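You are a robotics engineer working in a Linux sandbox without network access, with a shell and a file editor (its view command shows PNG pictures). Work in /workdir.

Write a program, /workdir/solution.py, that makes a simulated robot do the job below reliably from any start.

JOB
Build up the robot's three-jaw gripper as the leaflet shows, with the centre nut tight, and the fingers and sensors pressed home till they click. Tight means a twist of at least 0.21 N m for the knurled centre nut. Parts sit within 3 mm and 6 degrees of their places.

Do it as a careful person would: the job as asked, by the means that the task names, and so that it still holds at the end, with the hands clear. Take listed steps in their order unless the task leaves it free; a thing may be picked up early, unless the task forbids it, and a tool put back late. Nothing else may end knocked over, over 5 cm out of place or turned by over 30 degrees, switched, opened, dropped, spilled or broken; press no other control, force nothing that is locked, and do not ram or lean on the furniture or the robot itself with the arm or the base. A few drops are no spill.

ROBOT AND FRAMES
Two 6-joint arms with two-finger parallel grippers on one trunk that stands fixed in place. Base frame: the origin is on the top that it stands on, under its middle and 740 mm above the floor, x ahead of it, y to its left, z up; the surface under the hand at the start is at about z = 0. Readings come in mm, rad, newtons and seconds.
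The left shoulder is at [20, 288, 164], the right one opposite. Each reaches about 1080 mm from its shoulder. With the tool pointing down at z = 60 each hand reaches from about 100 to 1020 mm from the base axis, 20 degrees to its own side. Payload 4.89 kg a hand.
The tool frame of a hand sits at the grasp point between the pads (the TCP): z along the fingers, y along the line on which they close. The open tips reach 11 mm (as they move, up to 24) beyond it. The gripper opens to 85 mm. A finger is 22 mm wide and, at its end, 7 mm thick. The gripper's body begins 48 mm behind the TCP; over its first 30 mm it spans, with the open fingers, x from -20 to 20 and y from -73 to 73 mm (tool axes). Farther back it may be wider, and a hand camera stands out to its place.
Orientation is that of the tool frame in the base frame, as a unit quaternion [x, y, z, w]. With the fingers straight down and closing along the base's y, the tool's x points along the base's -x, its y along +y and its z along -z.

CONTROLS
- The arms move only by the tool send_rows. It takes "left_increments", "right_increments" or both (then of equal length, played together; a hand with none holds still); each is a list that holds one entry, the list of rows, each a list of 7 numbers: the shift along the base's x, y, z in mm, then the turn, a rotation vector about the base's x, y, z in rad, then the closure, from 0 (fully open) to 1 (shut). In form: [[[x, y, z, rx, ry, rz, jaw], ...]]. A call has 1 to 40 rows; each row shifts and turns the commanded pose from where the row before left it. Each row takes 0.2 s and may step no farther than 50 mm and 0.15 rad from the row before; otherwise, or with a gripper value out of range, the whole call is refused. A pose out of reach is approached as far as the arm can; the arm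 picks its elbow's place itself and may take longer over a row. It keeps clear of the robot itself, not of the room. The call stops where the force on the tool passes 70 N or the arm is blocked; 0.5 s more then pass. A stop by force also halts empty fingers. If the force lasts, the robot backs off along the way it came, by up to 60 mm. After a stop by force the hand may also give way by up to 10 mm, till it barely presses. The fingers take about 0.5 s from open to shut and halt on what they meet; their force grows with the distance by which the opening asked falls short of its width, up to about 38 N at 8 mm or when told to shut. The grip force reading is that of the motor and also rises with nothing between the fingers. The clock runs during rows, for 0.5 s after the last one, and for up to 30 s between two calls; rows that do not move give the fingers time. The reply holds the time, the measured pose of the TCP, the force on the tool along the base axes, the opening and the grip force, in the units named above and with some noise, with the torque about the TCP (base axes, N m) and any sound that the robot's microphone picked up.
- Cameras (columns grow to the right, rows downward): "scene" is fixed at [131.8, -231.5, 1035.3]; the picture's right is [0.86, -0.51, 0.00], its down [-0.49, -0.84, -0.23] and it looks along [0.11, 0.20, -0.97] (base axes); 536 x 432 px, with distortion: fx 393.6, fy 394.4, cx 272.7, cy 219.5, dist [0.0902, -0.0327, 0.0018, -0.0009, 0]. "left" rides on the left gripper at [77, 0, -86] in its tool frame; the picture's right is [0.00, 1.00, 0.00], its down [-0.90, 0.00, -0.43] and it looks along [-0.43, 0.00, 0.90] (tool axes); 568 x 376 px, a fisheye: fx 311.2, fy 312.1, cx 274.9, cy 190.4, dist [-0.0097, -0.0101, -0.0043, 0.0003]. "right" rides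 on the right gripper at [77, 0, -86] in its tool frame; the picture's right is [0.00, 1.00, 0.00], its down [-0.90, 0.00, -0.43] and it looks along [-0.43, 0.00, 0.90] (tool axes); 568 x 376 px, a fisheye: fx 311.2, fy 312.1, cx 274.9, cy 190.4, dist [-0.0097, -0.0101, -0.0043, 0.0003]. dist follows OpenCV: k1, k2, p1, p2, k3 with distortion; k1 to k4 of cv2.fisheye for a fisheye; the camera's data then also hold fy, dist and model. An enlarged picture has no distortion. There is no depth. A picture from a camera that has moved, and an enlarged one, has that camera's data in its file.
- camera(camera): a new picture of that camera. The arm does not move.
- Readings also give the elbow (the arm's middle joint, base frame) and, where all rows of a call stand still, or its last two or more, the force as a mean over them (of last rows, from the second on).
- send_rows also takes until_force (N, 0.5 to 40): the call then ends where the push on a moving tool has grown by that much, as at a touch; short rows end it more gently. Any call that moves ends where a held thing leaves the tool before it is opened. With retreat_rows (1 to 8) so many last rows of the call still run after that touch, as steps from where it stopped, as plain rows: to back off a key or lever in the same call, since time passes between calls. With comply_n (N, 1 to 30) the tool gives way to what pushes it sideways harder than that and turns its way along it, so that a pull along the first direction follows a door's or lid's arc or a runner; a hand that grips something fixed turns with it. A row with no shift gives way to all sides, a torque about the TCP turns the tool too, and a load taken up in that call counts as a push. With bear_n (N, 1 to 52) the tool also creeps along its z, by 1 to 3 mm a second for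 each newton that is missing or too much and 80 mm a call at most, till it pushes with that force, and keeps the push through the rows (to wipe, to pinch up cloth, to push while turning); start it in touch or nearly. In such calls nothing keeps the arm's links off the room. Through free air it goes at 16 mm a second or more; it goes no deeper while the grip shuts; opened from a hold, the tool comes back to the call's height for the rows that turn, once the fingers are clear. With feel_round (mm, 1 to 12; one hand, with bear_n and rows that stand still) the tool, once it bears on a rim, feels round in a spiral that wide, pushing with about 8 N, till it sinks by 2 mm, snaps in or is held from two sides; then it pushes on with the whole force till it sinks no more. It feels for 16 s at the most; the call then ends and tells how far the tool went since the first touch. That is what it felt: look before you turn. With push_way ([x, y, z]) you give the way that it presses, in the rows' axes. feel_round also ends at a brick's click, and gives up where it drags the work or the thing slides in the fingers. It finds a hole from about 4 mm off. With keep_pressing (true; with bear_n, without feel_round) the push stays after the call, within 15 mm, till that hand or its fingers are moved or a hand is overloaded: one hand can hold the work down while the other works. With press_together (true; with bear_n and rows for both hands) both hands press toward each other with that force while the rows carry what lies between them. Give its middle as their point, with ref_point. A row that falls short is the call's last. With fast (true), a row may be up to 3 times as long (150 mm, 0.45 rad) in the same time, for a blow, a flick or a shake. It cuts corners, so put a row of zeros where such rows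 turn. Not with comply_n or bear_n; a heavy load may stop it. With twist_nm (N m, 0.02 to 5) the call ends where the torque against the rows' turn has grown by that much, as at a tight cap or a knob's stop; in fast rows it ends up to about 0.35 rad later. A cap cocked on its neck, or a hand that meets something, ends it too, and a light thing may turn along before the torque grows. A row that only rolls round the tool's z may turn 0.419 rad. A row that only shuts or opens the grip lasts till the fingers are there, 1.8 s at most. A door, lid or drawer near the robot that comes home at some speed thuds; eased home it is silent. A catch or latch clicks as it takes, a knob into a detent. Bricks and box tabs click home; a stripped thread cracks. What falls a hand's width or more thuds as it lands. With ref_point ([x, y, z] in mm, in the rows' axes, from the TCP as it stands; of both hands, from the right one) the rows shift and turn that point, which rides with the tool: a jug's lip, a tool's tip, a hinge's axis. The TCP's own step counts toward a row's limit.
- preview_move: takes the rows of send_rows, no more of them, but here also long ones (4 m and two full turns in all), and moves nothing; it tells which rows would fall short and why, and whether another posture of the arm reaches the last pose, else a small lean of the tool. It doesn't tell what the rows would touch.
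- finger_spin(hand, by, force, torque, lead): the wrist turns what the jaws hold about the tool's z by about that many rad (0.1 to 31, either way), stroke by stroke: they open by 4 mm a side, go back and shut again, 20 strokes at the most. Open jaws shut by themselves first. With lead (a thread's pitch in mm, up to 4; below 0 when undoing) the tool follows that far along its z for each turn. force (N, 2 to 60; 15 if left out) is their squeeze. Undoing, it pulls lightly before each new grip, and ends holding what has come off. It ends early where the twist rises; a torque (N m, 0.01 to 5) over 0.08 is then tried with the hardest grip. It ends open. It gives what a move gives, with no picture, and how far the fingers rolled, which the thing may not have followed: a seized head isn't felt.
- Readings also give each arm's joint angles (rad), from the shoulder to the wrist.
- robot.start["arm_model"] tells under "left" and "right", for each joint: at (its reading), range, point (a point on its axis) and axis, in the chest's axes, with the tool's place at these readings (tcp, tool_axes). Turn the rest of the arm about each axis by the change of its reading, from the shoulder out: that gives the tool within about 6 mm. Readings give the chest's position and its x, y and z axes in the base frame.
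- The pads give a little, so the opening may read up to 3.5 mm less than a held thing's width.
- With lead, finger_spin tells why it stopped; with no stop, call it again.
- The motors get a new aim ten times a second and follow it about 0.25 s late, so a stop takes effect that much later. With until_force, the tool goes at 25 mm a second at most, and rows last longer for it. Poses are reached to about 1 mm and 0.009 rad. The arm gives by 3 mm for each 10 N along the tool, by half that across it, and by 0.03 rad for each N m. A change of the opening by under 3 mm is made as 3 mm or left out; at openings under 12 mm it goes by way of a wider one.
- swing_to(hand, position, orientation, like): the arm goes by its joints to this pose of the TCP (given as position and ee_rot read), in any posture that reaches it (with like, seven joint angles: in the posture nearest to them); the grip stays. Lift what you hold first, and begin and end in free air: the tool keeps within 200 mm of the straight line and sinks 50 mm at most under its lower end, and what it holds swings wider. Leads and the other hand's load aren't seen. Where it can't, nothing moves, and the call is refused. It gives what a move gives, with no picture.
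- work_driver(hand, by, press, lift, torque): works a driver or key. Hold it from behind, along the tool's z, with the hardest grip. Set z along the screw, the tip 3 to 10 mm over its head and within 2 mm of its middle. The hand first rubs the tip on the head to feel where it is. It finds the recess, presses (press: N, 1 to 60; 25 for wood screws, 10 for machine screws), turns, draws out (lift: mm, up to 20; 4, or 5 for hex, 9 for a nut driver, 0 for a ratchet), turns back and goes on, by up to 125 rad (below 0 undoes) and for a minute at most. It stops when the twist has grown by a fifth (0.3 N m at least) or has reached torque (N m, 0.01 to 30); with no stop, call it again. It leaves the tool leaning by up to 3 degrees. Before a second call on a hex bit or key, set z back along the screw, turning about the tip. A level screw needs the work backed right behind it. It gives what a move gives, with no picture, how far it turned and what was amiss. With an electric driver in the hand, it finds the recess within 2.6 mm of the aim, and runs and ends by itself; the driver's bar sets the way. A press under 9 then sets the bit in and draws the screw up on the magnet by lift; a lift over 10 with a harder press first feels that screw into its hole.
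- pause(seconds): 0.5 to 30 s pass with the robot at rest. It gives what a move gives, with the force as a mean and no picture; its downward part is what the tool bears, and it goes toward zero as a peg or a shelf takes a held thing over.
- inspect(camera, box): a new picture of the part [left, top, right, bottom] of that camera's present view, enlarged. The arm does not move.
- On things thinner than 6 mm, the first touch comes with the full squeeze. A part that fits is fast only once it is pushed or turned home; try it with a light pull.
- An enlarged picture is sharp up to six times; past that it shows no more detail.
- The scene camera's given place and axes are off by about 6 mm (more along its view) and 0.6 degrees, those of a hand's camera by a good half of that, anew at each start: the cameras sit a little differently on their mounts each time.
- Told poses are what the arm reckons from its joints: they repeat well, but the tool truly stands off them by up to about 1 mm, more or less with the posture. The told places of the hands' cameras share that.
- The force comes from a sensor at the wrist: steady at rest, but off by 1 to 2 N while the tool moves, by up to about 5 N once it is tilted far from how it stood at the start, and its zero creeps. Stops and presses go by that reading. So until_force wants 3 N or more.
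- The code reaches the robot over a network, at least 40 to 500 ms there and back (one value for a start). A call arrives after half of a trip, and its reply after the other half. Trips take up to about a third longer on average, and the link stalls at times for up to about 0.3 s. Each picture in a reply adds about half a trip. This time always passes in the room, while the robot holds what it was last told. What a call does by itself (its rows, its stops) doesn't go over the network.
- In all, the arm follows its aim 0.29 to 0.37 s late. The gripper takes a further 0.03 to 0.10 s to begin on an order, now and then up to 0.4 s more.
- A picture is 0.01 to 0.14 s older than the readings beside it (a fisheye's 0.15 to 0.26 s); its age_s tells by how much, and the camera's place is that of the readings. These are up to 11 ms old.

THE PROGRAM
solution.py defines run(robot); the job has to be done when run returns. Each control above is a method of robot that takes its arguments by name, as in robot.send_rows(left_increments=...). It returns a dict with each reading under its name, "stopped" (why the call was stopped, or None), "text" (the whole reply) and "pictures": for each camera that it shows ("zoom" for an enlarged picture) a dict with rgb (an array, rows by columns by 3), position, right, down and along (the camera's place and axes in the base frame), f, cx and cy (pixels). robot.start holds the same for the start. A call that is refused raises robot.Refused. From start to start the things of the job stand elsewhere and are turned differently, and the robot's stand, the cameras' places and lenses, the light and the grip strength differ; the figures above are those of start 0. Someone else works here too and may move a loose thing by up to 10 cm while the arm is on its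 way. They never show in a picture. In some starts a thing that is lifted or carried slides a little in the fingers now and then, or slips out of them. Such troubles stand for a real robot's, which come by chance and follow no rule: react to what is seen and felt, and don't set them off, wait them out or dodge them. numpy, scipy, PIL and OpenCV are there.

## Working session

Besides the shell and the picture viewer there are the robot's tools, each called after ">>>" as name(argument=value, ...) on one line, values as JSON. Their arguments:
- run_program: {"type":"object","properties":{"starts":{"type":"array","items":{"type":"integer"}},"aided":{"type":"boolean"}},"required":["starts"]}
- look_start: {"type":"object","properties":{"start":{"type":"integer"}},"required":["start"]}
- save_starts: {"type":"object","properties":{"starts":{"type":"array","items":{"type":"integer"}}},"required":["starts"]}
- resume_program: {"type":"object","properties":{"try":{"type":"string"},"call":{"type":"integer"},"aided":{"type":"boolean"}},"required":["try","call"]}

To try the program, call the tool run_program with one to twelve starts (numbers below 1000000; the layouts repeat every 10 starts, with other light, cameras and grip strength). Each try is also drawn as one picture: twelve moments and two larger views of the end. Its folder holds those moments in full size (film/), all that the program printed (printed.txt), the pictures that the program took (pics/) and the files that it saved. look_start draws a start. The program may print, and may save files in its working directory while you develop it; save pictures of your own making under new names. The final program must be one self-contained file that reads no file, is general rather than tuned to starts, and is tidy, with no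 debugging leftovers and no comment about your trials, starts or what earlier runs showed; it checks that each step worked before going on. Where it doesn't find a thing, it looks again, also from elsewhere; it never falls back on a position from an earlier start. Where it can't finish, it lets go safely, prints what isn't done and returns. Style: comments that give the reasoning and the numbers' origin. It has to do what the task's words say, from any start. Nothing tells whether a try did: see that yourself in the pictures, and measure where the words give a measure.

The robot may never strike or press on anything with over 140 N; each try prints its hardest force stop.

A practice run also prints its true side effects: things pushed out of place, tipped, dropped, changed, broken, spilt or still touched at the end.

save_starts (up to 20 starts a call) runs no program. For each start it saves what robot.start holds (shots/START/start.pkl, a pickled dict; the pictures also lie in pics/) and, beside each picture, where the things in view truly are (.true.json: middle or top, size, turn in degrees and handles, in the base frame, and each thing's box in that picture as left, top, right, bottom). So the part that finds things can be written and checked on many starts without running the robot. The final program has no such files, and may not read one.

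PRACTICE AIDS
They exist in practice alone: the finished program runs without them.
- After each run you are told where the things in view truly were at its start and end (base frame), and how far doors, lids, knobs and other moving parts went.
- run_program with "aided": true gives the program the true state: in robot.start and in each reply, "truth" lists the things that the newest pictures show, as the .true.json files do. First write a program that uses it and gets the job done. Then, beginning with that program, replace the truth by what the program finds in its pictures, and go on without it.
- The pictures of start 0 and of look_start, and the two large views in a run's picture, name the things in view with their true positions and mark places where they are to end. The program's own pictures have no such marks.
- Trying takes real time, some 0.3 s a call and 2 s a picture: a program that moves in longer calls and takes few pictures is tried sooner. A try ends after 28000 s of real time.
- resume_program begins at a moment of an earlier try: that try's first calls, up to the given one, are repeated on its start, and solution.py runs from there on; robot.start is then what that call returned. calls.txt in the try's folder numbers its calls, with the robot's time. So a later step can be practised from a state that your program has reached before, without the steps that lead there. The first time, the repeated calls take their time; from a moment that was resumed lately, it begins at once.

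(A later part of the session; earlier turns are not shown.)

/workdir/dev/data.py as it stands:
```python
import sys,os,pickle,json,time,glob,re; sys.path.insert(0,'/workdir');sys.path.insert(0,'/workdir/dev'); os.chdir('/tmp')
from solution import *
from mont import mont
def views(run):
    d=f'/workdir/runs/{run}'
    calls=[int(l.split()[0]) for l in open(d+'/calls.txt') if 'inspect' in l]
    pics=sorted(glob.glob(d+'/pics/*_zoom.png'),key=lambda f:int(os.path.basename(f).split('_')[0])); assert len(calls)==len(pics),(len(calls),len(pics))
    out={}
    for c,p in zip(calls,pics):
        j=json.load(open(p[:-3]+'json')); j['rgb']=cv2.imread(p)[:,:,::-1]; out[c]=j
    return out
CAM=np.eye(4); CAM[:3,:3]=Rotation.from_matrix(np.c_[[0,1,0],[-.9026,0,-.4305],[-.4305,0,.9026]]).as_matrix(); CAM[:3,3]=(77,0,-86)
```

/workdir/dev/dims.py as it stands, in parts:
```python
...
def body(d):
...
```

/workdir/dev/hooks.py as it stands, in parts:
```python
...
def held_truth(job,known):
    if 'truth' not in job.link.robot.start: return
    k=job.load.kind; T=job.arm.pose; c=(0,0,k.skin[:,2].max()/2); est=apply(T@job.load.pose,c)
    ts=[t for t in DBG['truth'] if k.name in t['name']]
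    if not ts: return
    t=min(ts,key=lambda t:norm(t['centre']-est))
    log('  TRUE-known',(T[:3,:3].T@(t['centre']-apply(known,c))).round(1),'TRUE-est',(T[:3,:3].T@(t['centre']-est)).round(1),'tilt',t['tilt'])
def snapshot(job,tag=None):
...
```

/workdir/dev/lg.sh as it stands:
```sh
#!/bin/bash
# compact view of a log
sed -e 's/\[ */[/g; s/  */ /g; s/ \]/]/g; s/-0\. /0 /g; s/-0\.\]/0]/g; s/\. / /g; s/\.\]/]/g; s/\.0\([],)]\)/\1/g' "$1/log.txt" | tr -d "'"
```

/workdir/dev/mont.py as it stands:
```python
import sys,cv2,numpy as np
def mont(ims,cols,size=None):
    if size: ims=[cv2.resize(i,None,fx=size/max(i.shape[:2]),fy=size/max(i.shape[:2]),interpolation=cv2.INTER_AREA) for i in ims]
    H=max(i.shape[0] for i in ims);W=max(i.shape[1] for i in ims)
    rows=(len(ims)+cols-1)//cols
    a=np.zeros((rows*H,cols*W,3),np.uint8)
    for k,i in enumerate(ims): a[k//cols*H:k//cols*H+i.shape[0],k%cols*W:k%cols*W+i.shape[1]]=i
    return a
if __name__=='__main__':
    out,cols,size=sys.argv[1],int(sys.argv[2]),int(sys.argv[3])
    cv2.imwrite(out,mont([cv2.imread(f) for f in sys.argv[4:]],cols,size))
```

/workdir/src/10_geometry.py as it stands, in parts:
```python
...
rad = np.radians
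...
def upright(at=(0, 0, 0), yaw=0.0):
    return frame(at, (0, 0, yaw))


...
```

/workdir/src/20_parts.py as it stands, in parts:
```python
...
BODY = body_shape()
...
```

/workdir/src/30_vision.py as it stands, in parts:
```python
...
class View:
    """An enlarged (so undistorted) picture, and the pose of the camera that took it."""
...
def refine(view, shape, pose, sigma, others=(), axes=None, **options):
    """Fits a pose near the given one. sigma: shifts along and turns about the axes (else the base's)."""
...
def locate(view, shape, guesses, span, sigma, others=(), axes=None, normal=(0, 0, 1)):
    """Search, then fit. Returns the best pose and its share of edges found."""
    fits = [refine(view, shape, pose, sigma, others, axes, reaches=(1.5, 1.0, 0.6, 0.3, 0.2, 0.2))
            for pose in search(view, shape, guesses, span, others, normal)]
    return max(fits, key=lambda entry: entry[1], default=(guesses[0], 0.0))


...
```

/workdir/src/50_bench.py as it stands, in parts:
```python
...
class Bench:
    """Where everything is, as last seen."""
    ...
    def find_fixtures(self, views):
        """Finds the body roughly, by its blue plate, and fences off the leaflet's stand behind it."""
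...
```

>>> run_program(starts=[20,21,22,23,24,25,26,27,28,29], aided=true)

```text
start 20: the program ran to its end; ended at 797 s after 327 calls; force stops 0; side effects: none; picture: runs/014_start20/film.png
truly, at the start (base frame, mm): bronze wedge ring middle [165.0, 2.0, 11.0], turned -78.0 degrees; base jaw middle [200.0, 121.0, 16.0], turned -54.0 degrees; base jaw middle [323.0, 150.0, 16.0], turned -58.0 degrees; base jaw middle [331.0, 210.0, 16.0], turned -78.0 degrees; slotted cover middle [243.0, -184.0, 9.0], turned -107.0 degrees; knurled centre nut middle [148.0, 178.0, 9.0], turned -85.0 degrees; gripper finger middle [139.0, -154.0, 22.0], turned -117.0 degrees; gripper finger middle [180.0, -280.0, 22.0], turned -78.0 degrees; gripper finger middle [292.0, -330.0, 22.0], turned -73.0 degrees; jaw sensor middle [93.0, 305.0, 33.0], turned -94.0 degrees; jaw sensor middle [90.0, 261.0, 33.0], turned -94.0 degrees; lid middle [615.0, -550.0, 160.0], turned -90.0 degrees; leaflet middle [654.0, -20.0, 133.0], turned -89.0 degrees; travel mug middle [615.0, -550.0, 77.0], turned -90.0 degrees; tape measure middle [615.0, 380.0, 33.0], turned -65.0 degrees
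truly, at the end (base frame, mm): bronze wedge ring middle [260.0, -50.0, 67.0], turned -93.0 degrees; base jaw middle [292.0, -50.0, 72.0], turned 0.0 degrees; base jaw middle [245.0, -24.0, 72.0], turned 120.0 degrees; base jaw middle [245.0, -77.0, 72.0], turned 60.0 degrees; slotted cover middle [260.0, -50.0, 77.0], turned -90.0 degrees; knurled centre nut middle [260.0, -50.0, 95.0], turned -132.0 degrees; gripper finger middle [292.0, -50.0, 99.0], turned -132.0 degrees; gripper finger middle [245.0, -77.0, 99.0], turned 72.0 degrees; gripper finger middle [245.0, -24.0, 99.0], turned 32.0 degrees; jaw sensor middle [289.0, -100.0, 63.0], turned -94.0 degrees; jaw sensor middle [289.0, 0.0, 63.0], turned 25.0 degrees
Setback: the left arm fell short
The gripper is built up.

start 21: the program ran to its end; ended at 474 s after 156 calls; force stops 0; side effects: none; picture: runs/014_start21/film.png
truly, at the start (base frame, mm): bronze wedge ring middle [151.0, -26.0, 11.0], turned -82.0 degrees; base jaw middle [274.0, 91.0, 16.0], turned -121.0 degrees; base jaw middle [183.0, 36.0, 16.0], turned -128.0 degrees; base jaw middle [231.0, 147.0, 16.0], turned -87.0 degrees; slotted cover middle [294.0, -247.0, 9.0], turned -98.0 degrees; knurled centre nut middle [123.0, 113.0, 9.0], turned -93.0 degrees; gripper finger middle [198.0, -166.0, 22.0], turned -77.0 degrees; gripper finger middle [299.0, -352.0, 22.0], turned -68.0 degrees; gripper finger middle [209.0, -371.0, 22.0], turned -122.0 degrees; jaw sensor middle [129.0, 255.0, 33.0], turned -65.0 degrees; jaw sensor middle [148.0, 215.0, 33.0], turned -65.0 degrees; lid middle [615.0, -550.0, 160.0], turned -90.0 degrees; leaflet middle [648.0, -25.0, 133.0], turned -93.0 degrees; travel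 mug middle [615.0, -550.0, 77.0], turned -90.0 degrees
truly, at the end (base frame, mm): bronze wedge ring middle [151.0, -26.0, 11.0], turned -82.0 degrees; base jaw middle [274.0, 91.0, 16.0], turned -121.0 degrees; base jaw middle [183.0, 36.0, 16.0], turned -128.0 degrees; base jaw middle [231.0, 147.0, 16.0], turned -87.0 degrees; slotted cover middle [294.0, -247.0, 9.0], turned -98.0 degrees; knurled centre nut middle [123.0, 113.0, 9.0], turned -93.0 degrees; gripper finger middle [198.0, -166.0, 22.0], turned -77.0 degrees; gripper finger middle [299.0, -352.0, 22.0], turned -68.0 degrees; gripper finger middle [209.0, -371.0, 22.0], turned -122.0 degrees; jaw sensor middle [129.0, 255.0, 33.0], turned -65.0 degrees; jaw sensor middle [148.0, 215.0, 33.0], turned -65.0 degrees
Setback: the gripper's body was not recognised
Setback: the gripper's body was not recognised
Setback: the gripper's body was not recognised
Setback: the gripper's body was not recognised
Setback: the gripper's body was not recognised
Setback: the gripper's body was not recognised
Not done: wedge ring, base jaw, base jaw, base jaw, slotted cover, centre nut, gripper finger, gripper finger, gripper finger, jaw sensor, jaw sensor

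start 22: the program ran to its end; ended at 427 s after 156 calls; force stops 0; side effects: none; picture: runs/014_start22/film.png
truly, at the start (base frame, mm): bronze wedge ring middle [236.0, 91.0, 11.0], turned -95.0 degrees; base jaw middle [252.0, 176.0, 16.0], turned -113.0 degrees; base jaw middle [205.0, 193.0, 16.0], turned -62.0 degrees; base jaw middle [159.0, 150.0, 16.0], turned -74.0 degrees; slotted cover middle [194.0, -136.0, 9.0], turned -74.0 degrees; knurled centre nut middle [103.0, 120.0, 9.0], turned -109.0 degrees; gripper finger middle [299.0, -257.0, 22.0], turned -105.0 degrees; gripper finger middle [318.0, -213.0, 22.0], turned -84.0 degrees; gripper finger middle [218.0, -362.0, 22.0], turned -78.0 degrees; jaw sensor middle [189.0, 329.0, 33.0], turned -94.0 degrees; jaw sensor middle [186.0, 285.0, 33.0], turned -94.0 degrees; lid middle [615.0, -500.0, 160.0], turned -90.0 degrees; leaflet middle [583.0, 65.0, 133.0], turned -70.0 degrees; travel mug middle [615.0, -500.0, 77.0], turned -90.0 degrees; tape measure middle [615.0, 430.0, 33.0], turned -65.0 degrees
truly, at the end (base frame, mm): bronze wedge ring middle [236.0, 91.0, 11.0], turned -95.0 degrees; base jaw middle [252.0, 176.0, 16.0], turned -113.0 degrees; base jaw middle [205.0, 193.0, 16.0], turned -62.0 degrees; base jaw middle [159.0, 150.0, 16.0], turned -74.0 degrees; slotted cover middle [194.0, -136.0, 9.0], turned -74.0 degrees; knurled centre nut middle [103.0, 120.0, 9.0], turned -109.0 degrees; gripper finger middle [299.0, -257.0, 22.0], turned -105.0 degrees; gripper finger middle [318.0, -213.0, 22.0], turned -84.0 degrees; gripper finger middle [218.0, -362.0, 22.0], turned -78.0 degrees; jaw sensor middle [189.0, 329.0, 33.0], turned -94.0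 degrees; jaw sensor middle [186.0, 285.0, 33.0], turned -94.0 degrees
Setback: the gripper's body was not recognised
Setback: the gripper's body was not recognised
Setback: the gripper's body was not recognised
Setback: the gripper's body was not recognised
Setback: the gripper's body was not recognised
Setback: the gripper's body was not recognised
Not done: wedge ring, base jaw, base jaw, base jaw, slotted cover, centre nut, gripper finger, gripper finger, gripper finger, jaw sensor, jaw sensor

start 23: the program ran to its end; ended at 1092 s after 470 calls; force stops 0; side effects: none; picture: runs/014_start23/film.png
truly, at the start (base frame, mm): bronze wedge ring middle [150.0, 32.0, 11.0], turned -120.0 degrees; base jaw middle [296.0, 88.0, 16.0], turned -117.0 degrees; base jaw middle [353.0, 143.0, 16.0], turned -68.0 degrees; base jaw middle [390.0, 260.0, 16.0], turned -93.0 degrees; slotted cover middle [372.0, -152.0, 9.0], turned -93.0 degrees; knurled centre nut middle [101.0, 114.0, 9.0], turned -93.0 degrees; gripper finger middle [233.0, -215.0, 22.0], turned -69.0 degrees; gripper finger middle [105.0, -319.0, 22.0], turned -61.0 degrees; gripper finger middle [287.0, -400.0, 22.0], turned -106.0 degrees; jaw sensor middle [111.0, 265.0, 33.0], turned -81.0 degrees; jaw sensor middle [118.0, 222.0, 33.0], turned -81.0 degrees; lid middle [615.0, -550.0, 160.0], turned -90.0 degrees; travel mug middle [615.0, -550.0, 77.0], turned -90.0 degrees; tape measure middle [615.0, 380.0, 33.0], turned -65.0 degrees; leaflet middle [629.0, -158.0, 133.0], turned -86.0 degrees
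truly, at the end (base frame, mm): base jaw middle [291.0, -50.0, 72.0], turned 0.0 degrees; base jaw middle [245.0, -24.0, 72.0], turned 120.0 degrees; base jaw middle [244.0, -77.0, 72.0], turned 60.0 degrees; slotted cover middle [261.0, -50.0, 77.0], turned -91.0 degrees; knurled centre nut middle [260.0, -50.0, 95.0], turned -138.0 degrees; gripper finger middle [291.0, -50.0, 99.0], turned 171.0 degrees; gripper finger middle [245.0, -24.0, 99.0], turned -61.0 degrees; jaw sensor middle [111.0, 265.0, 33.0], turned -81.0 degrees; jaw sensor middle [118.0, 222.0, 33.0], turned -81.0 degrees
Setback: the base jaw does not go in
Setback: no gripper finger was found within reach
Setback: no gripper finger was found within reach
Setback: no gripper finger was found within reach
Setback: no gripper finger was found within reach
Setback: no gripper finger was found within reach
Setback: no gripper finger was found within reach
Not done: gripper finger, jaw sensor, jaw sensor

start 24: the program ran to its end; ended at 835 s after 332 calls; force stops 0; side effects: none; picture: runs/014_start24/film.png
truly, at the start (base frame, mm): bronze wedge ring middle [171.0, 122.0, 11.0], turned -65.0 degrees; base jaw middle [303.0, 139.0, 16.0], turned -59.0 degrees; base jaw middle [377.0, 197.0, 16.0], turned -111.0 degrees; base jaw middle [208.0, 232.0, 16.0], turned -128.0 degrees; slotted cover middle [353.0, -180.0, 9.0], turned -93.0 degrees; knurled centre nut middle [246.0, 183.0, 9.0], turned -107.0 degrees; gripper finger middle [227.0, -189.0, 22.0], turned -59.0 degrees; gripper finger middle [297.0, -317.0, 22.0], turned -89.0 degrees; gripper finger middle [190.0, -247.0, 22.0], turned -116.0 degrees; jaw sensor middle [118.0, 265.0, 33.0], turned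 -64.0 degrees; jaw sensor middle [138.0, 225.0, 33.0], turned -64.0 degrees; lid middle [615.0, -500.0, 160.0], turned -90.0 degrees; travel mug middle [615.0, -500.0, 77.0], turned -90.0 degrees; leaflet middle [612.0, -3.0, 133.0], turned -81.0 degrees; tape measure middle [615.0, 430.0, 33.0], turned -65.0 degrees
truly, at the end (base frame, mm): bronze wedge ring middle [260.0, 0.0, 67.0], turned -80.0 degrees; base jaw middle [291.0, 0.0, 72.0], turned 0.0 degrees; base jaw middle [245.0, -27.0, 72.0], turned -120.0 degrees; base jaw middle [245.0, 27.0, 72.0], turned 120.0 degrees; slotted cover middle [261.0, 0.0, 77.0], turned -91.0 degrees; knurled centre nut middle [260.0, 0.0, 95.0], turned -125.0 degrees; gripper finger middle [291.0, 0.0, 99.0], turned -179.0 degrees; gripper finger middle [245.0, -27.0, 99.0], turned 31.0 degrees; gripper finger middle [245.0, 27.0, 99.0], turned 3.0 degrees; jaw sensor middle [289.0, -50.0, 63.0], turned -64.0 degrees; jaw sensor middle [289.0, 50.0, 63.0], turned 42.0 degrees
Setback: the gripper's body was not recognised
Setback: stopped in row 5 (right hand): the held thing left the tool; the commanded pose is now the measured one
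The gripper is built up.

start 25: the program ran to its end; ended at 248 s after 96 calls; force stops 0; side effects: none; picture: runs/014_start25/film.png
truly, at the start (base frame, mm): bronze wedge ring middle [210.0, 98.0, 11.0], turned -56.0 degrees; base jaw middle [385.0, 86.0, 16.0], turned -94.0 degrees; base jaw middle [289.0, 166.0, 16.0], turned -97.0 degrees; base jaw middle [376.0, 254.0, 16.0], turned -93.0 degrees; slotted cover middle [259.0, -124.0, 9.0], turned -101.0 degrees; knurled centre nut middle [243.0, 176.0, 9.0], turned -99.0 degrees; gripper finger middle [106.0, -196.0, 22.0], turned -97.0 degrees; gripper finger middle [210.0, -239.0, 22.0], turned -69.0 degrees; gripper finger middle [344.0, -328.0, 22.0], turned -62.0 degrees; jaw sensor middle [192.0, 327.0, 33.0], turned -123.0 degrees; jaw sensor middle [168.0, 291.0, 33.0], turned -123.0 degrees; leaflet middle [577.0, 110.0, 133.0], turned -71.0 degrees; lid middle [615.0, -500.0, 160.0], turned -90.0 degrees; travel mug middle [615.0, -500.0, 77.0], turned -90.0 degrees
truly, at the end (base frame, mm): bronze wedge ring middle [210.0, 98.0, 11.0], turned -56.0 degrees; base jaw middle [385.0, 86.0, 16.0], turned -94.0 degrees; base jaw middle [289.0, 166.0, 16.0], turned -97.0 degrees; base jaw middle [376.0, 254.0, 16.0], turned -93.0 degrees; slotted cover middle [259.0, -124.0, 9.0], turned -101.0 degrees; knurled centre nut middle [243.0, 176.0, 9.0], turned -99.0 degrees; gripper finger middle [106.0, -196.0, 22.0], turned -97.0 degrees; gripper finger middle [210.0, -239.0, 22.0], turned -69.0 degrees; gripper finger middle [344.0, -328.0, 22.0], turned -62.0 degrees; jaw sensor middle [192.0, 327.0, 33.0], turned -123.0 degrees; jaw sensor middle [168.0, 291.0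, 33.0], turned -123.0 degrees
Setback: the gripper's body was not recognised
Setback: the gripper's body was not recognised
Setback: the gripper's body was not recognised
Setback: the gripper's body was not recognised
Setback: the gripper's body was not recognised
Setback: the gripper's body was not recognised
Not done: wedge ring, base jaw, base jaw, base jaw, slotted cover, centre nut, gripper finger, gripper finger, gripper finger, jaw sensor, jaw sensor

start 26: the program ran to its end; ended at 315 s after 185 calls; force stops 0; side effects: none; picture: runs/014_start26/film.png
truly, at the start (base frame, mm): bronze wedge ring middle [119.0, 59.0, 11.0], turned -124.0 degrees; base jaw middle [351.0, 83.0, 16.0], turned -90.0 degrees; base jaw middle [271.0, 232.0, 16.0], turned -66.0 degrees; base jaw middle [228.0, 243.0, 16.0], turned -124.0 degrees; slotted cover middle [338.0, -183.0, 9.0], turned -103.0 degrees; knurled centre nut middle [214.0, 160.0, 9.0], turned -119.0 degrees; gripper finger middle [100.0, -110.0, 22.0], turned -61.0 degrees; gripper finger middle [234.0, -177.0, 22.0], turned -105.0 degrees; gripper finger middle [153.0, -293.0, 22.0], turned -61.0 degrees; jaw sensor middle [111.0, 235.0, 33.0], turned -82.0 degrees; jaw sensor middle [117.0, 191.0, 33.0], turned -82.0 degrees; leaflet middle [629.0, -119.0, 133.0], turned -99.0 degrees; lid middle [615.0, -500.0, 160.0], turned -90.0 degrees; travel mug middle [615.0, -500.0, 77.0], turned -90.0 degrees; tape measure middle [615.0, 430.0, 33.0], turned -65.0 degrees
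truly, at the end (base frame, mm): bronze wedge ring middle [253.0, 221.0, 14.0], turned 45.0 degrees; base jaw middle [351.0, 83.0, 16.0], turned -90.0 degrees; base jaw middle [271.0, 232.0, 16.0], turned -65.0 degrees; base jaw middle [228.0, 243.0, 16.0], turned -124.0 degrees; slotted cover middle [338.0, -183.0, 9.0], turned -103.0 degrees; knurled centre nut middle [214.0, 160.0, 9.0], turned -119.0 degrees; gripper finger middle [100.0, -110.0, 22.0], turned -61.0 degrees; gripper finger middle [234.0, -177.0, 22.0], turned -105.0 degrees; gripper finger middle [153.0, -293.0, 22.0], turned -61.0 degrees; jaw sensor middle [111.0, 235.0, 33.0], turned -82.0 degrees; jaw sensor middle [117.0, 191.0, 33.0], turned -82.0 degrees
Setback: stopped in row 16 (right hand): the held thing left the tool; the commanded pose is now the measured one
Setback: no wedge ring was found within reach
Setback: no wedge ring was found within reach
Setback: no wedge ring was found within reach
Setback: no wedge ring was found within reach
Setback: no wedge ring was found within reach
Not done: wedge ring, base jaw, base jaw, base jaw, slotted cover, centre nut, gripper finger, gripper finger, gripper finger, jaw sensor, jaw sensor

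start 27: the program ran to its end; ended at 245 s after 96 calls; force stops 0; side effects: none; picture: runs/014_start27/film.png
truly, at the start (base frame, mm): bronze wedge ring middle [198.0, 139.0, 11.0], turned -80.0 degrees; base jaw middle [313.0, 121.0, 16.0], turned -87.0 degrees; base jaw middle [379.0, 91.0, 16.0], turned -123.0 degrees; base jaw middle [241.0, 327.0, 16.0], turned -125.0 degrees; slotted cover middle [371.0, -63.0, 9.0], turned -121.0 degrees; knurled centre nut middle [340.0, 248.0, 9.0], turned -69.0 degrees; gripper finger middle [265.0, -144.0, 22.0], turned -92.0 degrees; gripper finger middle [172.0, -377.0, 22.0], turned -108.0 degrees; jaw sensor middle [154.0, 318.0, 33.0], turned -73.0 degrees; jaw sensor middle [167.0, 276.0, 33.0], turned -73.0 degrees; leaflet middle [621.0, -64.0, 133.0], turned -84.0 degrees; lid middle [615.0, -500.0, 160.0], turned -90.0 degrees; travel mug middle [615.0, -500.0, 77.0], turned -90.0 degrees; tape measure middle [615.0, 430.0, 33.0], turned -65.0 degrees
truly, at the end (base frame, mm): bronze wedge ring middle [198.0, 139.0, 11.0], turned -80.0 degrees; base jaw middle [313.0, 121.0, 16.0], turned -87.0 degrees; base jaw middle [379.0, 91.0, 16.0], turned -123.0 degrees; base jaw middle [241.0, 327.0, 16.0], turned -125.0 degrees; slotted cover middle [371.0, -63.0, 9.0], turned -121.0 degrees; knurled centre nut middle [340.0, 248.0, 9.0], turned -69.0 degrees; gripper finger middle [265.0, -144.0, 22.0], turned -92.0 degrees; gripper finger middle [76.0, -145.0, 22.0], turned -107.0 degrees; gripper finger middle [172.0, -377.0, 22.0], turned -108.0 degrees; jaw sensor middle [154.0, 318.0, 33.0], turned -73.0 degrees; jaw sensor middle [167.0, 276.0, 33.0], turned -73.0 degrees
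Setback: the gripper's body was not recognised
Setback: the gripper's body was not recognised
Setback: the gripper's body was not recognised
Setback: the gripper's body was not recognised
Setback: the gripper's body was not recognised
Setback: the gripper's body was not recognised
Not done: wedge ring, base jaw, base jaw, base jaw, slotted cover, centre nut, gripper finger, gripper finger, gripper finger, jaw sensor, jaw sensor

start 28: the program ran to its end; ended at 254 s after 96 calls; force stops 0; side effects: none; picture: runs/014_start28/film.png
truly, at the start (base frame, mm): bronze wedge ring middle [208.0, 134.0, 11.0], turned -82.0 degrees; base jaw middle [265.0, 101.0, 16.0], turned -109.0 degrees; base jaw middle [350.0, 160.0, 16.0], turned -60.0 degrees; base jaw middle [383.0, 275.0, 16.0], turned -95.0 degrees; slotted cover middle [327.0, -137.0, 9.0], turned -100.0 degrees; knurled centre nut middle [206.0, 252.0, 9.0], turned -71.0 degrees; gripper finger middle [229.0, -161.0, 22.0], turned -88.0 degrees; gripper finger middle [96.0, -164.0, 22.0], turned -66.0 degrees; gripper finger middle [179.0, -360.0, 22.0], turned -127.0 degrees; jaw sensor middle [143.0, 310.0, 33.0], turned -83.0 degrees; jaw sensor middle [149.0, 266.0, 33.0], turned -83.0 degrees; lid middle [615.0, -500.0, 160.0], turned -90.0 degrees; leaflet middle [612.0, 69.0, 133.0], turned -83.0 degrees; travel mug middle [615.0, -500.0, 77.0], turned -90.0 degrees; tape measure middle [615.0, 430.0, 33.0], turned -65.0 degrees
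truly, at the end (base frame, mm): bronze wedge ring middle [208.0, 134.0, 11.0], turned -82.0 degrees; base jaw middle [265.0, 101.0, 16.0], turned -109.0 degrees; base jaw middle [350.0, 160.0, 16.0], turned -60.0 degrees; base jaw middle [383.0, 275.0, 16.0], turned -95.0 degrees; slotted cover middle [327.0, -137.0, 9.0], turned -100.0 degrees; knurled centre nut middle [206.0, 252.0, 9.0], turned -71.0 degrees; gripper finger middle [229.0, -161.0, 22.0], turned -88.0 degrees; gripper finger middle [96.0, -164.0, 22.0], turned -66.0 degrees; gripper finger middle [179.0, -360.0, 22.0], turned -127.0 degrees; jaw sensor middle [143.0, 310.0, 33.0], turned -83.0 degrees; jaw sensor middle [149.0, 266.0, 33.0], turned -83.0 degrees
Setback: the gripper's body was not recognised
Setback: the gripper's body was not recognised
Setback: the gripper's body was not recognised
Setback: the gripper's body was not recognised
Setback: the gripper's body was not recognised
Setback: the gripper's body was not recognised
Not done: wedge ring, base jaw, base jaw, base jaw, slotted cover, centre nut, gripper finger, gripper finger, gripper finger, jaw sensor, jaw sensor

start 29: the program ran to its end; ended at 441 s after 156 calls; force stops 0; side effects: none; picture: runs/014_start29/film.png
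truly, at the start (base frame, mm): bronze wedge ring middle [147.0, 159.0, 11.0], turned -109.0 degrees; base jaw middle [202.0, 188.0, 16.0], turned -78.0 degrees; base jaw middle [377.0, 134.0, 16.0], turned -66.0 degrees; base jaw middle [332.0, 297.0, 16.0], turned -80.0 degrees; slotted cover middle [387.0, -151.0, 9.0], turned -61.0 degrees; knurled centre nut middle [80.0, 137.0, 9.0], turned -88.0 degrees; gripper finger middle [158.0, -219.0, 22.0], turned -76.0 degrees; gripper finger middle [319.0, -325.0, 22.0], turned -117.0 degrees; gripper finger middle [93.0, -285.0, 22.0], turned -107.0 degrees; jaw sensor middle [183.0, 318.0, 33.0], turned -123.0 degrees; jaw sensor middle [159.0, 281.0, 33.0], turned -123.0 degrees; lid middle [615.0, -500.0, 160.0], turned -90.0 degrees; leaflet middle [620.0, -51.0, 133.0], turned -94.0 degrees; travel mug middle [615.0, -500.0, 77.0], turned -90.0 degrees; tape measure middle [615.0, 430.0, 33.0], turned -65.0 degrees
truly, at the end (base frame, mm): bronze wedge ring middle [147.0, 159.0, 11.0], turned -109.0 degrees; base jaw middle [202.0, 188.0, 16.0], turned -78.0 degrees; base jaw middle [377.0, 134.0, 16.0], turned -66.0 degrees; base jaw middle [332.0, 297.0, 16.0], turned -80.0 degrees; slotted cover middle [387.0, -151.0, 9.0], turned -61.0 degrees; knurled centre nut middle [80.0, 137.0, 9.0], turned -88.0 degrees; gripper finger middle [158.0, -219.0, 22.0], turned -76.0 degrees; gripper finger middle [319.0, -325.0, 22.0], turned -117.0 degrees; gripper finger middle [93.0, -285.0, 22.0], turned -107.0 degrees; jaw sensor middle [183.0, 318.0, 33.0], turned -123.0 degrees; jaw sensor middle [159.0, 281.0, 33.0], turned -123.0 degrees
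Setback: the gripper's body was not recognised
Setback: the gripper's body was not recognised
Setback: the gripper's body was not recognised
Setback: the gripper's body was not recognised
Setback: the gripper's body was not recognised
Setback: the gripper's body was not recognised
Not done: wedge ring, base jaw, base jaw, base jaw, slotted cover, centre nut, gripper finger, gripper finger, gripper finger, jaw sensor, jaw sensor
```

```bash
cd /workdir; for s in 21 22 24 25 27 28 29; do echo "== $s"; dev/lg.sh runs/014_start$s | grep -E ' cal |mount' | head -9 | cut -c1-60 | tr '\n' ';'; echo; done
```

```text
== 21
 cal [260.3 -49.7 66.5] r[-0.3 -0.8 0.5] 0.55; cal [259.7 -51.2 64.8] r[-0.1 -0.1 -0.2] 0.89; cal [258.3 -49.6 64.9] r[0 0.1 -0.2] 0.93; cal [259.4 -50.4 64.7] r[-0.2 0.2 -0.2] 0.91;left mount [-0.1 1.1 -2.8] r[-0.1 0 -0.2] body [259.6 -50.2 ; cal [260.9 -53.1 67.8] r[-0.5 -0.5 0.6] 0.44; cal [264.8 -48.3 68.6] r[0.2 0.5 0.3] 0.52; cal [259 -43.8 67.6] r[0.4 -0.6 0.4] 0.5; cal [255.1 -50.8 70.1] r[-0.2 0.1 0.4] 0.46;
== 22
 cal [263.6 1 65.1] r[0 -0.1 0] 0.92; cal [259.5 3.8 64.2] r[-0.2 0.1 -0.1] 0.86; cal [255.5 0.7 67.4] r[-0.1 0 0.1] 0.95; cal [259.1 -3 65.2] r[-0.1 0.1 0] 0.88;left mount [-0.1 4.5 -0.3] r[0 0.1 -0.1] body [259.8 0.7 67.; cal [260.4 -0.4 64.7] r[-0.7 -0.3 0.9] 0.52; cal [259 -1.3 67.5] r[0 1.1 0.3] 0.56; cal [261.3 0.4 67.6] r[0.4 -0.6 0.1] 0.52; cal [261.5 -0.4 68.2] r[-0.4 -0.5 0.1] 0.45;
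== 24
 cal [266.6 -0.8 70.9] r[0.1 0 0.2] 0.73; cal [262.3 7.7 68.8] r[0.2 0 0.1] 0.92; cal [256.4 2.7 74] r[0.2 0.3 0.1] 0.94; cal [255.5 -6.9 71] r[0.7 0.4 0.4] 0.38;left mount [-1.3 2.8 6.2] r[-0.3 -0.2 0.2] body [260.7 0.5 6; cal [261.8 -4.6 68.2] r[0 0.2 -0.5] 0.52; cal [267.9 0.8 68] r[0.3 -0.3 -0.4] 0.94; cal [260.3 5.8 68.8] r[0.6 0.6 -0.5] 0.57; cal [253.7 -2.7 68.1] r[-0.1 -1 -0.5] 0.36;
== 25
 cal [261.9 -3.1 69.6] r[0.5 0.7 -0.3] 0.43; cal [260.4 0.7 70.5] r[0.6 0 -1.8] 0.48; cal [259.6 -1.4 72.1] r[-0.3 -0.2 -0.1] 0.6; cal [258.8 -3.9 74.6] r[-0.3 -0.1 0] 0.9; cal [264.7 -1.1 70.3] r[-0.2 0.5 -2.1] 0.38; cal [260.6 0.4 70.5] r[0.6 0 -2] 0.46; cal [259.7 -1.2 72] r[-0.3 -0.2 0] 0.61; cal [258.7 -4.1 74.6] r[-0.3 -0.1 -0.1] 0.91; cal [261.9 -3.3 69.3] r[0.4 0.6 -0.2] 0.41;
== 27
 cal [259.2 -3.4 70.3] r[0.2 0.5 -0.2] 0.39; cal [260.9 -0.3 70.6] r[-0.8 0.3 -0.4] 0.46; cal [260.2 -1.7 72.8] r[0 -0.2 -0.2] 0.52; cal [259 2.2 70] r[0.4 0.1 1.6] 0.4; cal [261.3 -1.6 68.7] r[-1.1 0.6 0.4] 0.35; cal [258.2 -1.1 69.7] r[-0.9 -0.7 0.2] 0.41; cal [259.4 -1.5 73.2] r[0 -0.5 0] 0.47; cal [260.5 3.7 67.9] r[-0.3 -0.2 -0.2] 0.37; cal [260.7 -3.5 67.8] r[-0.5 0.2 -0.2] 0.36;
== 28
 cal [256.5 -0.2 66.7] r[0.2 -0.1 -1.6] 0.4; cal [259.1 -7.7 65.7] r[0 0.1 -0.4] 0.75; cal [262.1 -1.6 61.7] r[-0.1 -0.2 0.2] 0.95; cal [259.7 0.1 67.1] r[0.2 0.6 0.3] 0.46; cal [256.1 -0.1 67.9] r[-0.2 -0.3 0.2] 0.5; cal [259 -7.4 65.6] r[-0.7 0 0.1] 0.9; cal [262 -1.7 61.9] r[-0.2 -0.2 0.2] 0.96; cal [258.5 4.5 66.6] r[-0.5 -0.2 -0.1] 0.36; cal [257.1 0.5 68.8] r[-0.1 -0.4 -179.8] 0.43;
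== 29
 cal [257.2 -0.8 67.3] r[0.2 0 0.3] 0.88; cal [260 -2 68] r[-0.2 0.3 0.2] 0.91; cal [260.9 0.9 66.8] r[0.1 -0.1 0.4] 0.96; cal [259.2 2.1 67.2] r[0.1 0 0.3] 0.91;left mount [-0.3 -1.1 -1.4] r[0.1 -0.1 0.5] body [259.2 0.2 ; cal [260.2 -2.1 71.6] r[-0.3 0.1 0.1] 0.56; cal [262.8 -0.4 70.1] r[-0.1 -0.3 0] 0.49; cal [259.3 4.5 73.2] r[0.4 0.1 0.2] 0.93; cal [258.2 1 73.9] r[0.3 0.4 0.1] 0.89;
```

```bash
cd /workdir && cat > dev/t_cal.py <<'E'
from data import *
for s in (21,22,24,25,27,28,29):
    V=views(f'014_start{s}'); cs=sorted(V)[:10]
    vs=[View(V[c],np.eye(4)) for c in cs]
    b=Bench([np.array([60,420.]),np.array([60,-420.])]); b.find_fixtures(vs[:2]); out=[]; t=time.time()
    for v in vs[2:]:
        if v.eye[2]>500: break
        g=[b.body@upright((0,0,z),rad(a+f)) for z in range(-15,16,3) for a in (-4,-2,0,2,4) for f in (0,180)]
        p,sh=locate(v,BODY,g,25,(5,5,8,.02,.02,.05))
        p2,sh2=refine(v,BODY,p,(5,5,8,.02,.02,.05),reaches=(3,2,2,1.5,1.5,1,.6,.3,.2,.2))
        out.append('%s %.2f/%.2f'%(p2[:3,3].round(),sh,sh2))
    print(s,' '.join(out),round(time.time()-t))
E
python3 dev/t_cal.py | sed 's/  */ /g; s/\. / /g'
```

```text
21 [259 -50 65.] 0.89/0.89 [260 -51 65.] 0.89/0.89 [258 -50 65.] 0.93/0.93 [259 -50 65.] 0.91/0.91 [260 -57 63.] 0.90/0.89 [268 -49 66.] 0.96/0.96 [259 -45 61.] 0.96/0.96 [252 -48 63.] 0.69/0.92 6
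22 [264 1 65.] 0.92/0.92 [259 4 64.] 0.86/0.85 [255 1 67.] 0.95/0.95 [259 -3 65.] 0.88/0.88 [261 -1 61.] 0.90/0.89 [265 1 62.] 0.54/0.88 [261 -0 61.] 0.95/0.95 [259 2 61.] 0.89/0.89 5
24 [267 -1 72.] 0.90/0.90 [262 8 69.] 0.92/0.92 [256 3 74.] 0.94/0.94 [257 -5 72.] 0.91/0.90 [262 -6 66.] 0.90/0.90 [268 1 68.] 0.94/0.94 [261 5 63.] 0.95/0.95 [254 0 66.] 0.62/0.90 6
25 [263 -1 74.] 0.91/0.91 [260 5 73.] 0.48/0.90 [259 -1 75.] 0.96/0.96 [259 -4 75.] 0.90/0.90 3
27 [261 -0 76.] 0.92/0.92 [259 5 75.] 0.90/0.90 [260 -1 77.] 0.96/0.96 [258 -3 77.] 0.88/0.88 3
28 [254 -2 63.] 0.90/0.90 [259 -7 65.] 0.87/0.87 [262 -2 62.] 0.94/0.94 [261 3 63.] 0.88/0.88 3
29 [257 -1 67.] 0.87/0.87 [260 -2 68.] 0.90/0.90 [261 1 67.] 0.96/0.96 [259 2 67.] 0.91/0.91 [260 -0 74.] 0.87/0.86 [258 1 74.] 0.89/0.89 [259 4 73.] 0.93/0.93 [258 1 74.] 0.89/0.89 5
```

```bash
cd /workdir && for s in 20 23 24 26; do echo "== $s"; dev/lg.sh runs/014_start$s | grep -E '===|slide|TRUE|touch \[|felt|heard|SETBACK|seated|pressed|finger_spin|torque' | sed -E 's/ r\[[^]]*\]//; s/=== step ([0-9]+).*/\n\1:/; s/#[0-9]+ t=[0-9]+ //; s/pressed ([0-9]+) \[[^ ]* [^ ]* ([^ ]*)\] \[[^ ]* [^ ]* ([^ ]*)\]/P\1:z\2,F\3/; s/send_rows: //; s/TRUE-known/Tk/; s/TRUE-est/Te/; s/; the commanded.*one//' | cut -c1-110 | tr '\n' ' ' | sed -E 's/  ([0-9]+:) /\n\1/g; s/  */ /g'; echo; done
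```

```text
== 20
 0: slide [-0.3 0 0] swing [-0.1 -0.1 0] Tk [-1 -0.9 -0.7] Te [-0.6 -0.5 -0.7] tilt 0 touch [-0.1 0.4 -0.3] call 39 seated [0.4 -0.3 -0.1] 0.8
1: slide [0.3 0 0] swing [0 0.1 0.3] Tk [-0.3 -0.5 -0.5] Te [-0.6 -0.6 -0.5] tilt 0 touch [-0.6 -0.3 -0.8] call 58 seated [0.2 0.2 0] 0.69
2: slide [-0.8 0 -0.1] swing [-0.1 0 0.2] Tk [-0.8 0.4 0.5] Te [0 -0.7 0.5] tilt 0 touch [-0.1 0.3 0.4] call 78 seated [-0.3 -0.1 0] 0.69
3: slide [0.9 -0.1 0.1] swing [0 3.6 0.3] Tk [-0.1 0.8 0.3] Te [-1.2 1 0.1] tilt 0 touch [0 0 0.9] call 97 seated [-0.9 0.4 0] 0.73
4: slide [0.2 0 0] swing [0 0 0.1] Tk [-0.5 0 -0.2] Te [-0.7 -0.7 -0.2] tilt 0 touch [0 0 1.1] call 118 seated [0 -0.1 0] 0.85
5: slide [-0.4 0 0] swing [0.1 0 0] Tk [-0.6 0.2 -0.9] Te [-0.2 1 -0.9] tilt 1 touch [0 0.3 6.9] call 139 finger_spin: fingers rolled: 19.199 | strokes: 7 finger_spin: fingers rolled: 16.406 | strokes: 6 finger_spin: fingers rolled: 2.443 | strokes: 4 | stopped: the twist at the wrist rose to the torque asked fo stopped in row 3 (right hand): the torque grew by the amount asked seated [0.3 -0.1 0] 0.8
6: slide [-0.2 0 0] swing [0 0.2 0] Tk [-0.2 0.1 -1] Te [0 0.2 -1] tilt 0 touch [0.3 -0.1 1] call 175 P8:z109,F8.3 P12:z108.9,F12.6 heard: snap P16:z107.7,F15.9 seated [0.6 -0.3 0] 0.83
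7: slide [-0.1 0 0] swing [0 0 0] Tk [-0.5 0 -0.6] Te [-0.3 -1.1 -0.6] tilt 0 touch [-0.3 0.3 1.1] call 202 P8:z107.9,F8.1 P12:z107.8,F11.3 P16:z107.6,F15.5 heard: snap P20:z106.1,F18.4 seated [-0.5 0.1 0] 0.84
8: slide [-0.8 0 -0.1] swing [0 0.8 0] Tk [0.4 0.3 -0.3] Te [1.4 0.4 -0.2] tilt 0 touch [-0.6 0.2 1.3] call 230 P8:z108.2,F8.7 P12:z108.1,F11.4 P16:z108,F15.9 heard: snap P20:z106.5,F18.1 seated [-0.3 0.2 0] 0.88
9: slide [0.9 0 -0.1] swing [0.1 0.1 -0.2] Tk [0.8 -0.7 -0.2] Te [-0.1 -0.7 -0.2] tilt 0 touch [-0.5 0.3 0.7] call 275 P8:z87.5,F7.4 P12:z87.4,F13.1 P16:z87.3,F15.8 heard: snap P20:z86.1,F18.4 seated [0 0 0] 0.93
10:SETBACK the left arm fell short call 296 slide [-0.1 0 0] swing [-0.1 0.1 0.4] Tk [-1.3 -0.8 -0.6] Te [-1.2 0.6 -0.6] tilt 1 touch [0.5 0.4 1.4] call 317 P8:z87.5,F5.8 P12:z87.4,F14.2 P16:z87.3,F17.4 heard: snap P20:z86.2,F21 seated [0.5 0.5 0] 0.93 
== 23
 0: slide [1.1 0.1 0.1] swing [0 0.1 0] Tk [2.7 -0.3 0.4] Te [1.5 -0.3 0.3] tilt 1 touch [-0.1 0.3 0.3] call 40 seated [-0.5 0.2 0] 0.71
1: slide [1 0.2 0.1] swing [0 0.6 0.1] Tk [-0.3 0.2 2.9] Te [-1.3 -0.2 2.8] tilt 0 touch [0 0.1 3.2] call 60 P10:z95.9,F1.1 felt [-0.9 -0.1 3.3] slide [-0.4 0.2 0] swing [-0.1 -0.1 0.7] Tk [-0.9 0.3 3.1] Te [-0.5 0.1 3.1] tilt 1 touch [0 0.1 3.3] call 66 P10:z96.2,F0.9 felt [-2.5 -0.2 3.6] slide [0.4 0.2 0.1] swing [0 0 0] Tk [-1.2 -0.9 3] Te [-1.6 -0.9 2.9] tilt 0 touch [0 -0.4 3.3] call 72 P10:z95.9,F0.8 felt [-2.4 -0.3 3.3] SETBACK the base jaw does not go in call 73 slide [-0.1 0.2 0] swing [0 0 -0.1] Tk [-1.4 -1 3.3] Te [-1.3 -0.9 3.3] tilt 0 slide [0.4 0.1 0.1] swing [0.1 0.8 0.2] Tk [1.7 -0.2 -0.3] Te [1.2 -0.6 -0.4] tilt 0 touch [0.1 -0.1 -0.6] call 98 seated [0.3 -0.2 0] 0.73
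2: slide [1.4 0.2 0.2] swing [0.1 3.3 -0.2] Tk [1.1 0.2 -0.3] Te [-0.4 1.7 -0.5] tilt 0 touch [0.3 -0.2 0.2] call 117 seated [-0.4 -0.6 0] 0.71
3: slide [0 0 2.8] swing [0 0.1 0.3] Tk [0.8 -0.4 0.7] Te [0.8 -1 -2] tilt 1 touch [-0.4 0.1 -1.4] call 139 seated [1 -0.3 0] 0.82
4: slide [0.6 0.1 0.1] swing [0 0.1 -0.2] Tk [-0.6 0.2 0.5] Te [-1.2 -0.6 0.4] tilt 0 touch [-0.6 0.1 0.2] call 161 seated [0.7 -0.2 0] 0.89
5: slide [0.4 0 0] swing [0.1 0 0] Tk [1.3 -0.9 0] Te [0.9 -0.5 0] tilt 1 touch [0.3 -0.1 7.3] call 180 finger_spin: fingers rolled: 20.769 | strokes: 7 finger_spin: fingers rolled: 16.406 | strokes: 6 finger_spin: fingers rolled: 1.152 | strokes: 3 | stopped: the twist at the wrist rose to the torque asked fo stopped in row 3 (right hand): the torque grew by the amount asked seated [-0.1 0 0] 0.91
6: slide [-0.2 0 0] swing [-0.1 0 0] Tk [0.1 0.2 -0.3] Te [0.3 -1.2 -0.3] tilt 0 touch [0.1 0.4 1.5] call 213 P8:z108.6,F8.2 P12:z108.5,F12.4 heard: snap P16:z107.4,F15.4 seated [0.3 0 0] 0.89
7: slide [0.5 0 0.1] swing [-0.1 0.1 0] Tk [1.3 0.3 -0.2] Te [0.8 0.5 -0.2] tilt 0 touch [0.2 -0.2 1.5] call 240 P8:z109,F8 P12:z108.8,F12.6 heard: snap P16:z107.6,F13.2 seated [-0.9 -0.4 0] 0.88
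8:SETBACK no gripper finger was found within reach call 282 SETBACK no gripper finger was found within reach call 319 SETBACK no gripper finger was found within reach call 356 SETBACK no gripper finger was found within reach call 393 SETBACK no gripper finger was found within reach call 430 SETBACK no gripper finger was found within reach call 467 
== 24
SETBACK the grippers body was not recognised call 23
0: slide [-0.1 0 0] swing [-0.1 0.2 0] Tk [-0.1 0.1 -1.1] Te [0 0.2 -1.1] tilt 1 touch [-0.7 0.2 -0.8] call 66 seated [-0.4 0 0] 0.76
1: slide [0.5 0 0.1] swing [0 0.1 -0.3] Tk [0.4 -0.3 -0.3] Te [-0.1 -0.6 -0.3] tilt 0 touch [0.1 0.2 -0.2] call 85 seated [0.1 -0.2 0] 0.75
2: heard: thud | stopped in row 5 (right hand): the held thing left the tool SETBACK stopped in row 5 (right hand): the held thing left the tool call 100 slide [-0.2 0 4.2] swing [0 3.4 0.1] Tk [0.4 -1 3.8] Te [0.5 -1.4 -0.4] tilt 0 touch [-0.3 0.5 0] call 120 seated [-0.1 -0.3 0] 0.72
3: slide [-0.3 0 0] swing [0 0 0.1] Tk [-0.3 -1 -0.3] Te [0 0.9 -0.2] tilt 1 touch [-0.1 -0.4 0.1] call 144 seated [0.4 -0.5 0] 0.73
4: slide [-0.1 0 0] swing [0 -0.1 -0.3] Tk [0.4 0 0.3] Te [0.4 0.9 0.3] tilt 0 touch [0.5 0 -0.1] call 163 seated [0.2 0 0] 0.86
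5: slide [0.3 0 0] swing [0 0 0] Tk [0.7 0.1 -0.6] Te [0.4 1.5 -0.6] tilt 1 touch [0 0.2 7.2] call 183 finger_spin: fingers rolled: 18.5 | strokes: 7 finger_spin: fingers rolled: 16.406 | strokes: 6 finger_spin: fingers rolled: 3.124 | strokes: 3 | stopped: the twist at the wrist rose to the torque asked fo stopped in row 3 (right hand): the torque grew by the amount asked seated [0.3 -0.2 0] 0.84
6: slide [0.8 0 0.1] swing [0.1 0.1 0] Tk [1.2 -0.1 -0.7] Te [0.4 0.1 -0.7] tilt 0 touch [0.4 1 0.8] call 218 P8:z107.3,F8 P12:z107.1,F12.9 P16:z107,F15.2 heard: snap P20:z104.1,F17.9 seated [0.3 -0.3 0] 0.93
7: slide [0 0 4.6] swing [0 -0.3 0] Tk [0.6 0.2 4.2] Te [0.5 -0.5 -0.4] tilt 1 touch [-0.7 0 1.1] call 242 P8:z113.1,F8.2 P12:z113,F11.4 heard: snap P16:z111.9,F16.7 seated [-0.1 -0.4 0] 0.9
8: slide [-0.8 0 -0.1] swing [0.1 0.1 0] Tk [-0.2 0.8 -0.5] Te [0.6 0.8 -0.4] tilt 0 touch [0.2 -0.1 1.2] call 265 P8:z107.6,F8.2 P12:z107.7,F11.1 heard: snap P16:z106.6,F15.9 seated [-0.2 0.1 0] 0.9
9: slide [-0.2 0 0] swing [0 0 0] Tk [-0.1 0.1 -1.2] Te [0.1 -0.9 -1.2] tilt 0 touch [0.2 -0.6 16.8] call 294 P10:z85.9,F1.5 felt [-0.7 -0.1 0.8] P8:z85.8,F8.1 P12:z85.7,F13.1 P16:z85.6,F15.6 heard: snap P20:z84.7,F18.8 seated [0.2 0 0] 0.96
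10: slide [0.3 0 0] swing [-0.1 0 0] Tk [-0.9 -0.1 -0.1] Te [-1.3 0.6 -0.1] tilt 0 touch [0 0.2 16.3] call 321 P10:z86.6,F0.9 felt [0.3 -0.2 0.9] P8:z86.4,F8.8 P12:z86.4,F11.5 P16:z86.2,F17 heard: snap P20:z85.3,F19.7 seated [0.5 -0.1 0] 0.95 
== 26
 0: heard: thud | stopped in row 16 (right hand): the held thing left the tool SETBACK stopped in row 16 (right hand): the held thing left the tool call 35 SETBACK no wedge ring was found within reach call 62 SETBACK no wedge ring was found within reach call 92 SETBACK no wedge ring was found within reach call 122 SETBACK no wedge ring was found within reach call 152 SETBACK no wedge ring was found within reach call 182 
```

```bash
cd /workdir && dev/lg.sh runs/014_start26 | sed -n '13,40p' | cut -c1-230; echo ....; dev/lg.sh runs/014_start23 | sed -n '/=== step 8/,/SETBACK/p' | head -24 | cut -c1-250; echo ....;  dev/lg.sh runs/014_start20 | sed -n '/=== step 10/,/SETBACK/p' | uniq -c | cut -c1-200; sed -n '292,297p' runs/014_start20/calls.txt | cut -c1-200; grep -h gripped runs/014_start2[0346]/log.txt | awk '{print $3}' | tr '\n' ' '; ls runs/014_start26 | grep '^o' | head -12 | tr '\n' ' '
```

```text
=== step 0 call 23 t=59 real=118
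 id wedge ring 0 [117.6 58 -0.2] r[0 0 0] 0.87
 sight [(wedge ring, [118, 58, 11], 0, True)]
wedge ring right table [117.1 57.7 -0.9] r[0 0 0] 0.92 hold [6.6 0 38.7] r[25.1 0 178.2]
 gripped 19.7 31.6 [-0.8 -0.2 0.6] [-0.1 0.3 -0.8] r[-0.2 -0.4 0.2]
 #35 t=78 send_rows: heard: thud | stopped in row 16 (right hand): the held thing left the tool; the commanded pose is now the measured one
SETBACK stopped in row 16 (right hand): the held thing left the tool; the commanded pose is now the measured one call 35
 truth [([252, 195, 14], [-10, 39], -39, 129)]
 sight [(sensor block, [116, 213, 12], 0, False), (jaw sensor, [117, 190, 35], 0, False), (jaw sensor, [112, 233, 35], 0, False), (wedge ring, [254, 222, 11], 0, False), (base jaw, [348, 83, 16], 0, False), (base jaw, [273, 231, 1
 sight [(slotted cover, [333, -186, 10], 0, False), (base jaw, [348, 79, 16], 0, False), (gripper finger, [232, -178, 23], 0, False), (gripper finger, [151, -293, 23], 0, False), (gripper finger, [99, -111, 23], 0, False)]
 id wedge ring 0 [251.7 221.6 0] r[0 0 0] 0.39
 id wedge ring 1 [250.4 220.4 22.5] r[0 -180 0] 0.45
 id wedge ring 2 [253.5 223.9 15.8] r[-37.5 -83.1 -38.2] 0.45
 id base jaw 0 [270.6 231.3 0] r[0 0 115.7] 0.72
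 id base jaw 1 [272.7 214.4 12.9] r[-41.7 -82.3 -40.3] 0.56
 id base jaw 2 [247.6 238 8.1] r[-49 95 -93.6] 0.51
 id base jaw 0 [228.2 242.8 0] r[0 0 56.5] 0.82
 id centre nut 0 [213.8 160.2 -0.1] r[0 0 0] 1.0
 id gripper finger 0 [214.3 162 0] r[0 0 0] 0.23
 sight [(wedge ring, [246, 232, 16], 89, False), (base jaw, [271, 231, 16], 0, True), (base jaw, [228, 243, 16], 0, True), (centre nut, [214, 160, 10], 0, True)]
 id centre nut 0 [308.7 -44.6 10] r[0 0 0] 0.36
 id gripper finger 0 [304.9 -28.3 10] r[0 0 0] 0.28
 id centre nut 1 [312.6 -18.4 28] r[0 180 0] 0.49
 id gripper finger 1 [283.4 -47.7 17.6] r[-112.2 -27.1 -112.1] 0.42
 id centre nut 2 [321.2 -21 23.7] r[-15 -88.3 -15.2] 0.51
 sight [(centre nut, [311, -18, 24], 89, False)]
 id base jaw 0 [350.5 82.3 0] r[0 0 90.5] 0.82
 sight [(base jaw, [351, 82, 16], 0, True)]
....
=== step 8 call 247 t=617 real=1166
 sight [(sensor block, [114, 244, 12], 0, False), (jaw sensor, [116, 220, 35], 0, False), (jaw sensor, [110, 264, 35], 0, False), (gripper finger, [288, -118, 23], 0, False)]
 sight [(gripper finger, [102, -317, 23], 0, False)]
 sight []
 sight []
 id sensor block 0 [113.1 244.1 -0.4] r[0 0 98.5] 0.8
 id jaw sensor 0 [110.2 265.4 5.9] r[0 0 0] 0.81
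 id jaw sensor 0 [116.6 222.1 5.9] r[0 0 0] 0.86
 sight [(sensor block, [113, 244, 12], 0, True), (jaw sensor, [110, 265, 35], 0, True), (jaw sensor, [117, 222, 35], 0, True)]
 sight []
 sight []
 sight []
 sight []
 sight []
 sight []
SETBACK no gripper finger was found within reach call 282
....
      1 === step 10 call 283 t=684 real=1330
      1  id sensor block 0 [93.2 283.2 -0.3] r[0 0 86.3] 0.72
      1  id jaw sensor 0 [95.1 304.6 6] r[0 0 0] 0.74
      1  id jaw sensor 1 [70.5 339.3 7] r[90 -53 90.1] 0.82
      1  sight [(sensor block, [93, 283, 12], 0, True), (jaw sensor, [85, 314, 7], 90, True)]
      1  preview: the arm would meet the robots body
      1  #294 t=732 send_rows: left hand out of reach, approached as far as the arm can: row 31 (row 31: the arm would meet the robots body; short by 7.0 mm and 0.122 rad)
      1  #295 t=732 send_rows: left hand out of reach, approached as far as the arm can: row 1 (row 1: the arm would meet the robots body; short by 7.0 mm and 0.105 rad)
      1  #296 t=734 send_rows: left hand out of reach, approached as far as the arm can: row 1 (row 1: the arm would meet the robots body; short by 8.0 mm and 0.105 rad)
      1 SETBACK the left arm fell short call 296
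292 715.8 s preview_move
293 724.6 s send_rows
294 731.5 s send_rows
295 732.5 s send_rows
296 733.5 s send_rows
297 733.6 s camera
23.6 23.4 24.0 23.7 23.6 23.4 23.6 23.9 23.8 23.7 23.8 33.9 34.0 33.4 33.7 33.4 33.3 34.2 33.5 33.4 25.9 25.7 25.6 25.4 26.1 25.7 25.8 26.0 25.7 25.7 25.5 26.1 31.6 o0023_sight.jpg o0026_sight.jpg o0029_table.jpg o0040_sight.jpg o0044_sight.jpg o0047_sight.jpg o0050_sight.jpg o0053_sight.jpg o0056_sight.jpg o0059_sight.jpg o0062_sight.jpg o0067_sight.jpg 
```

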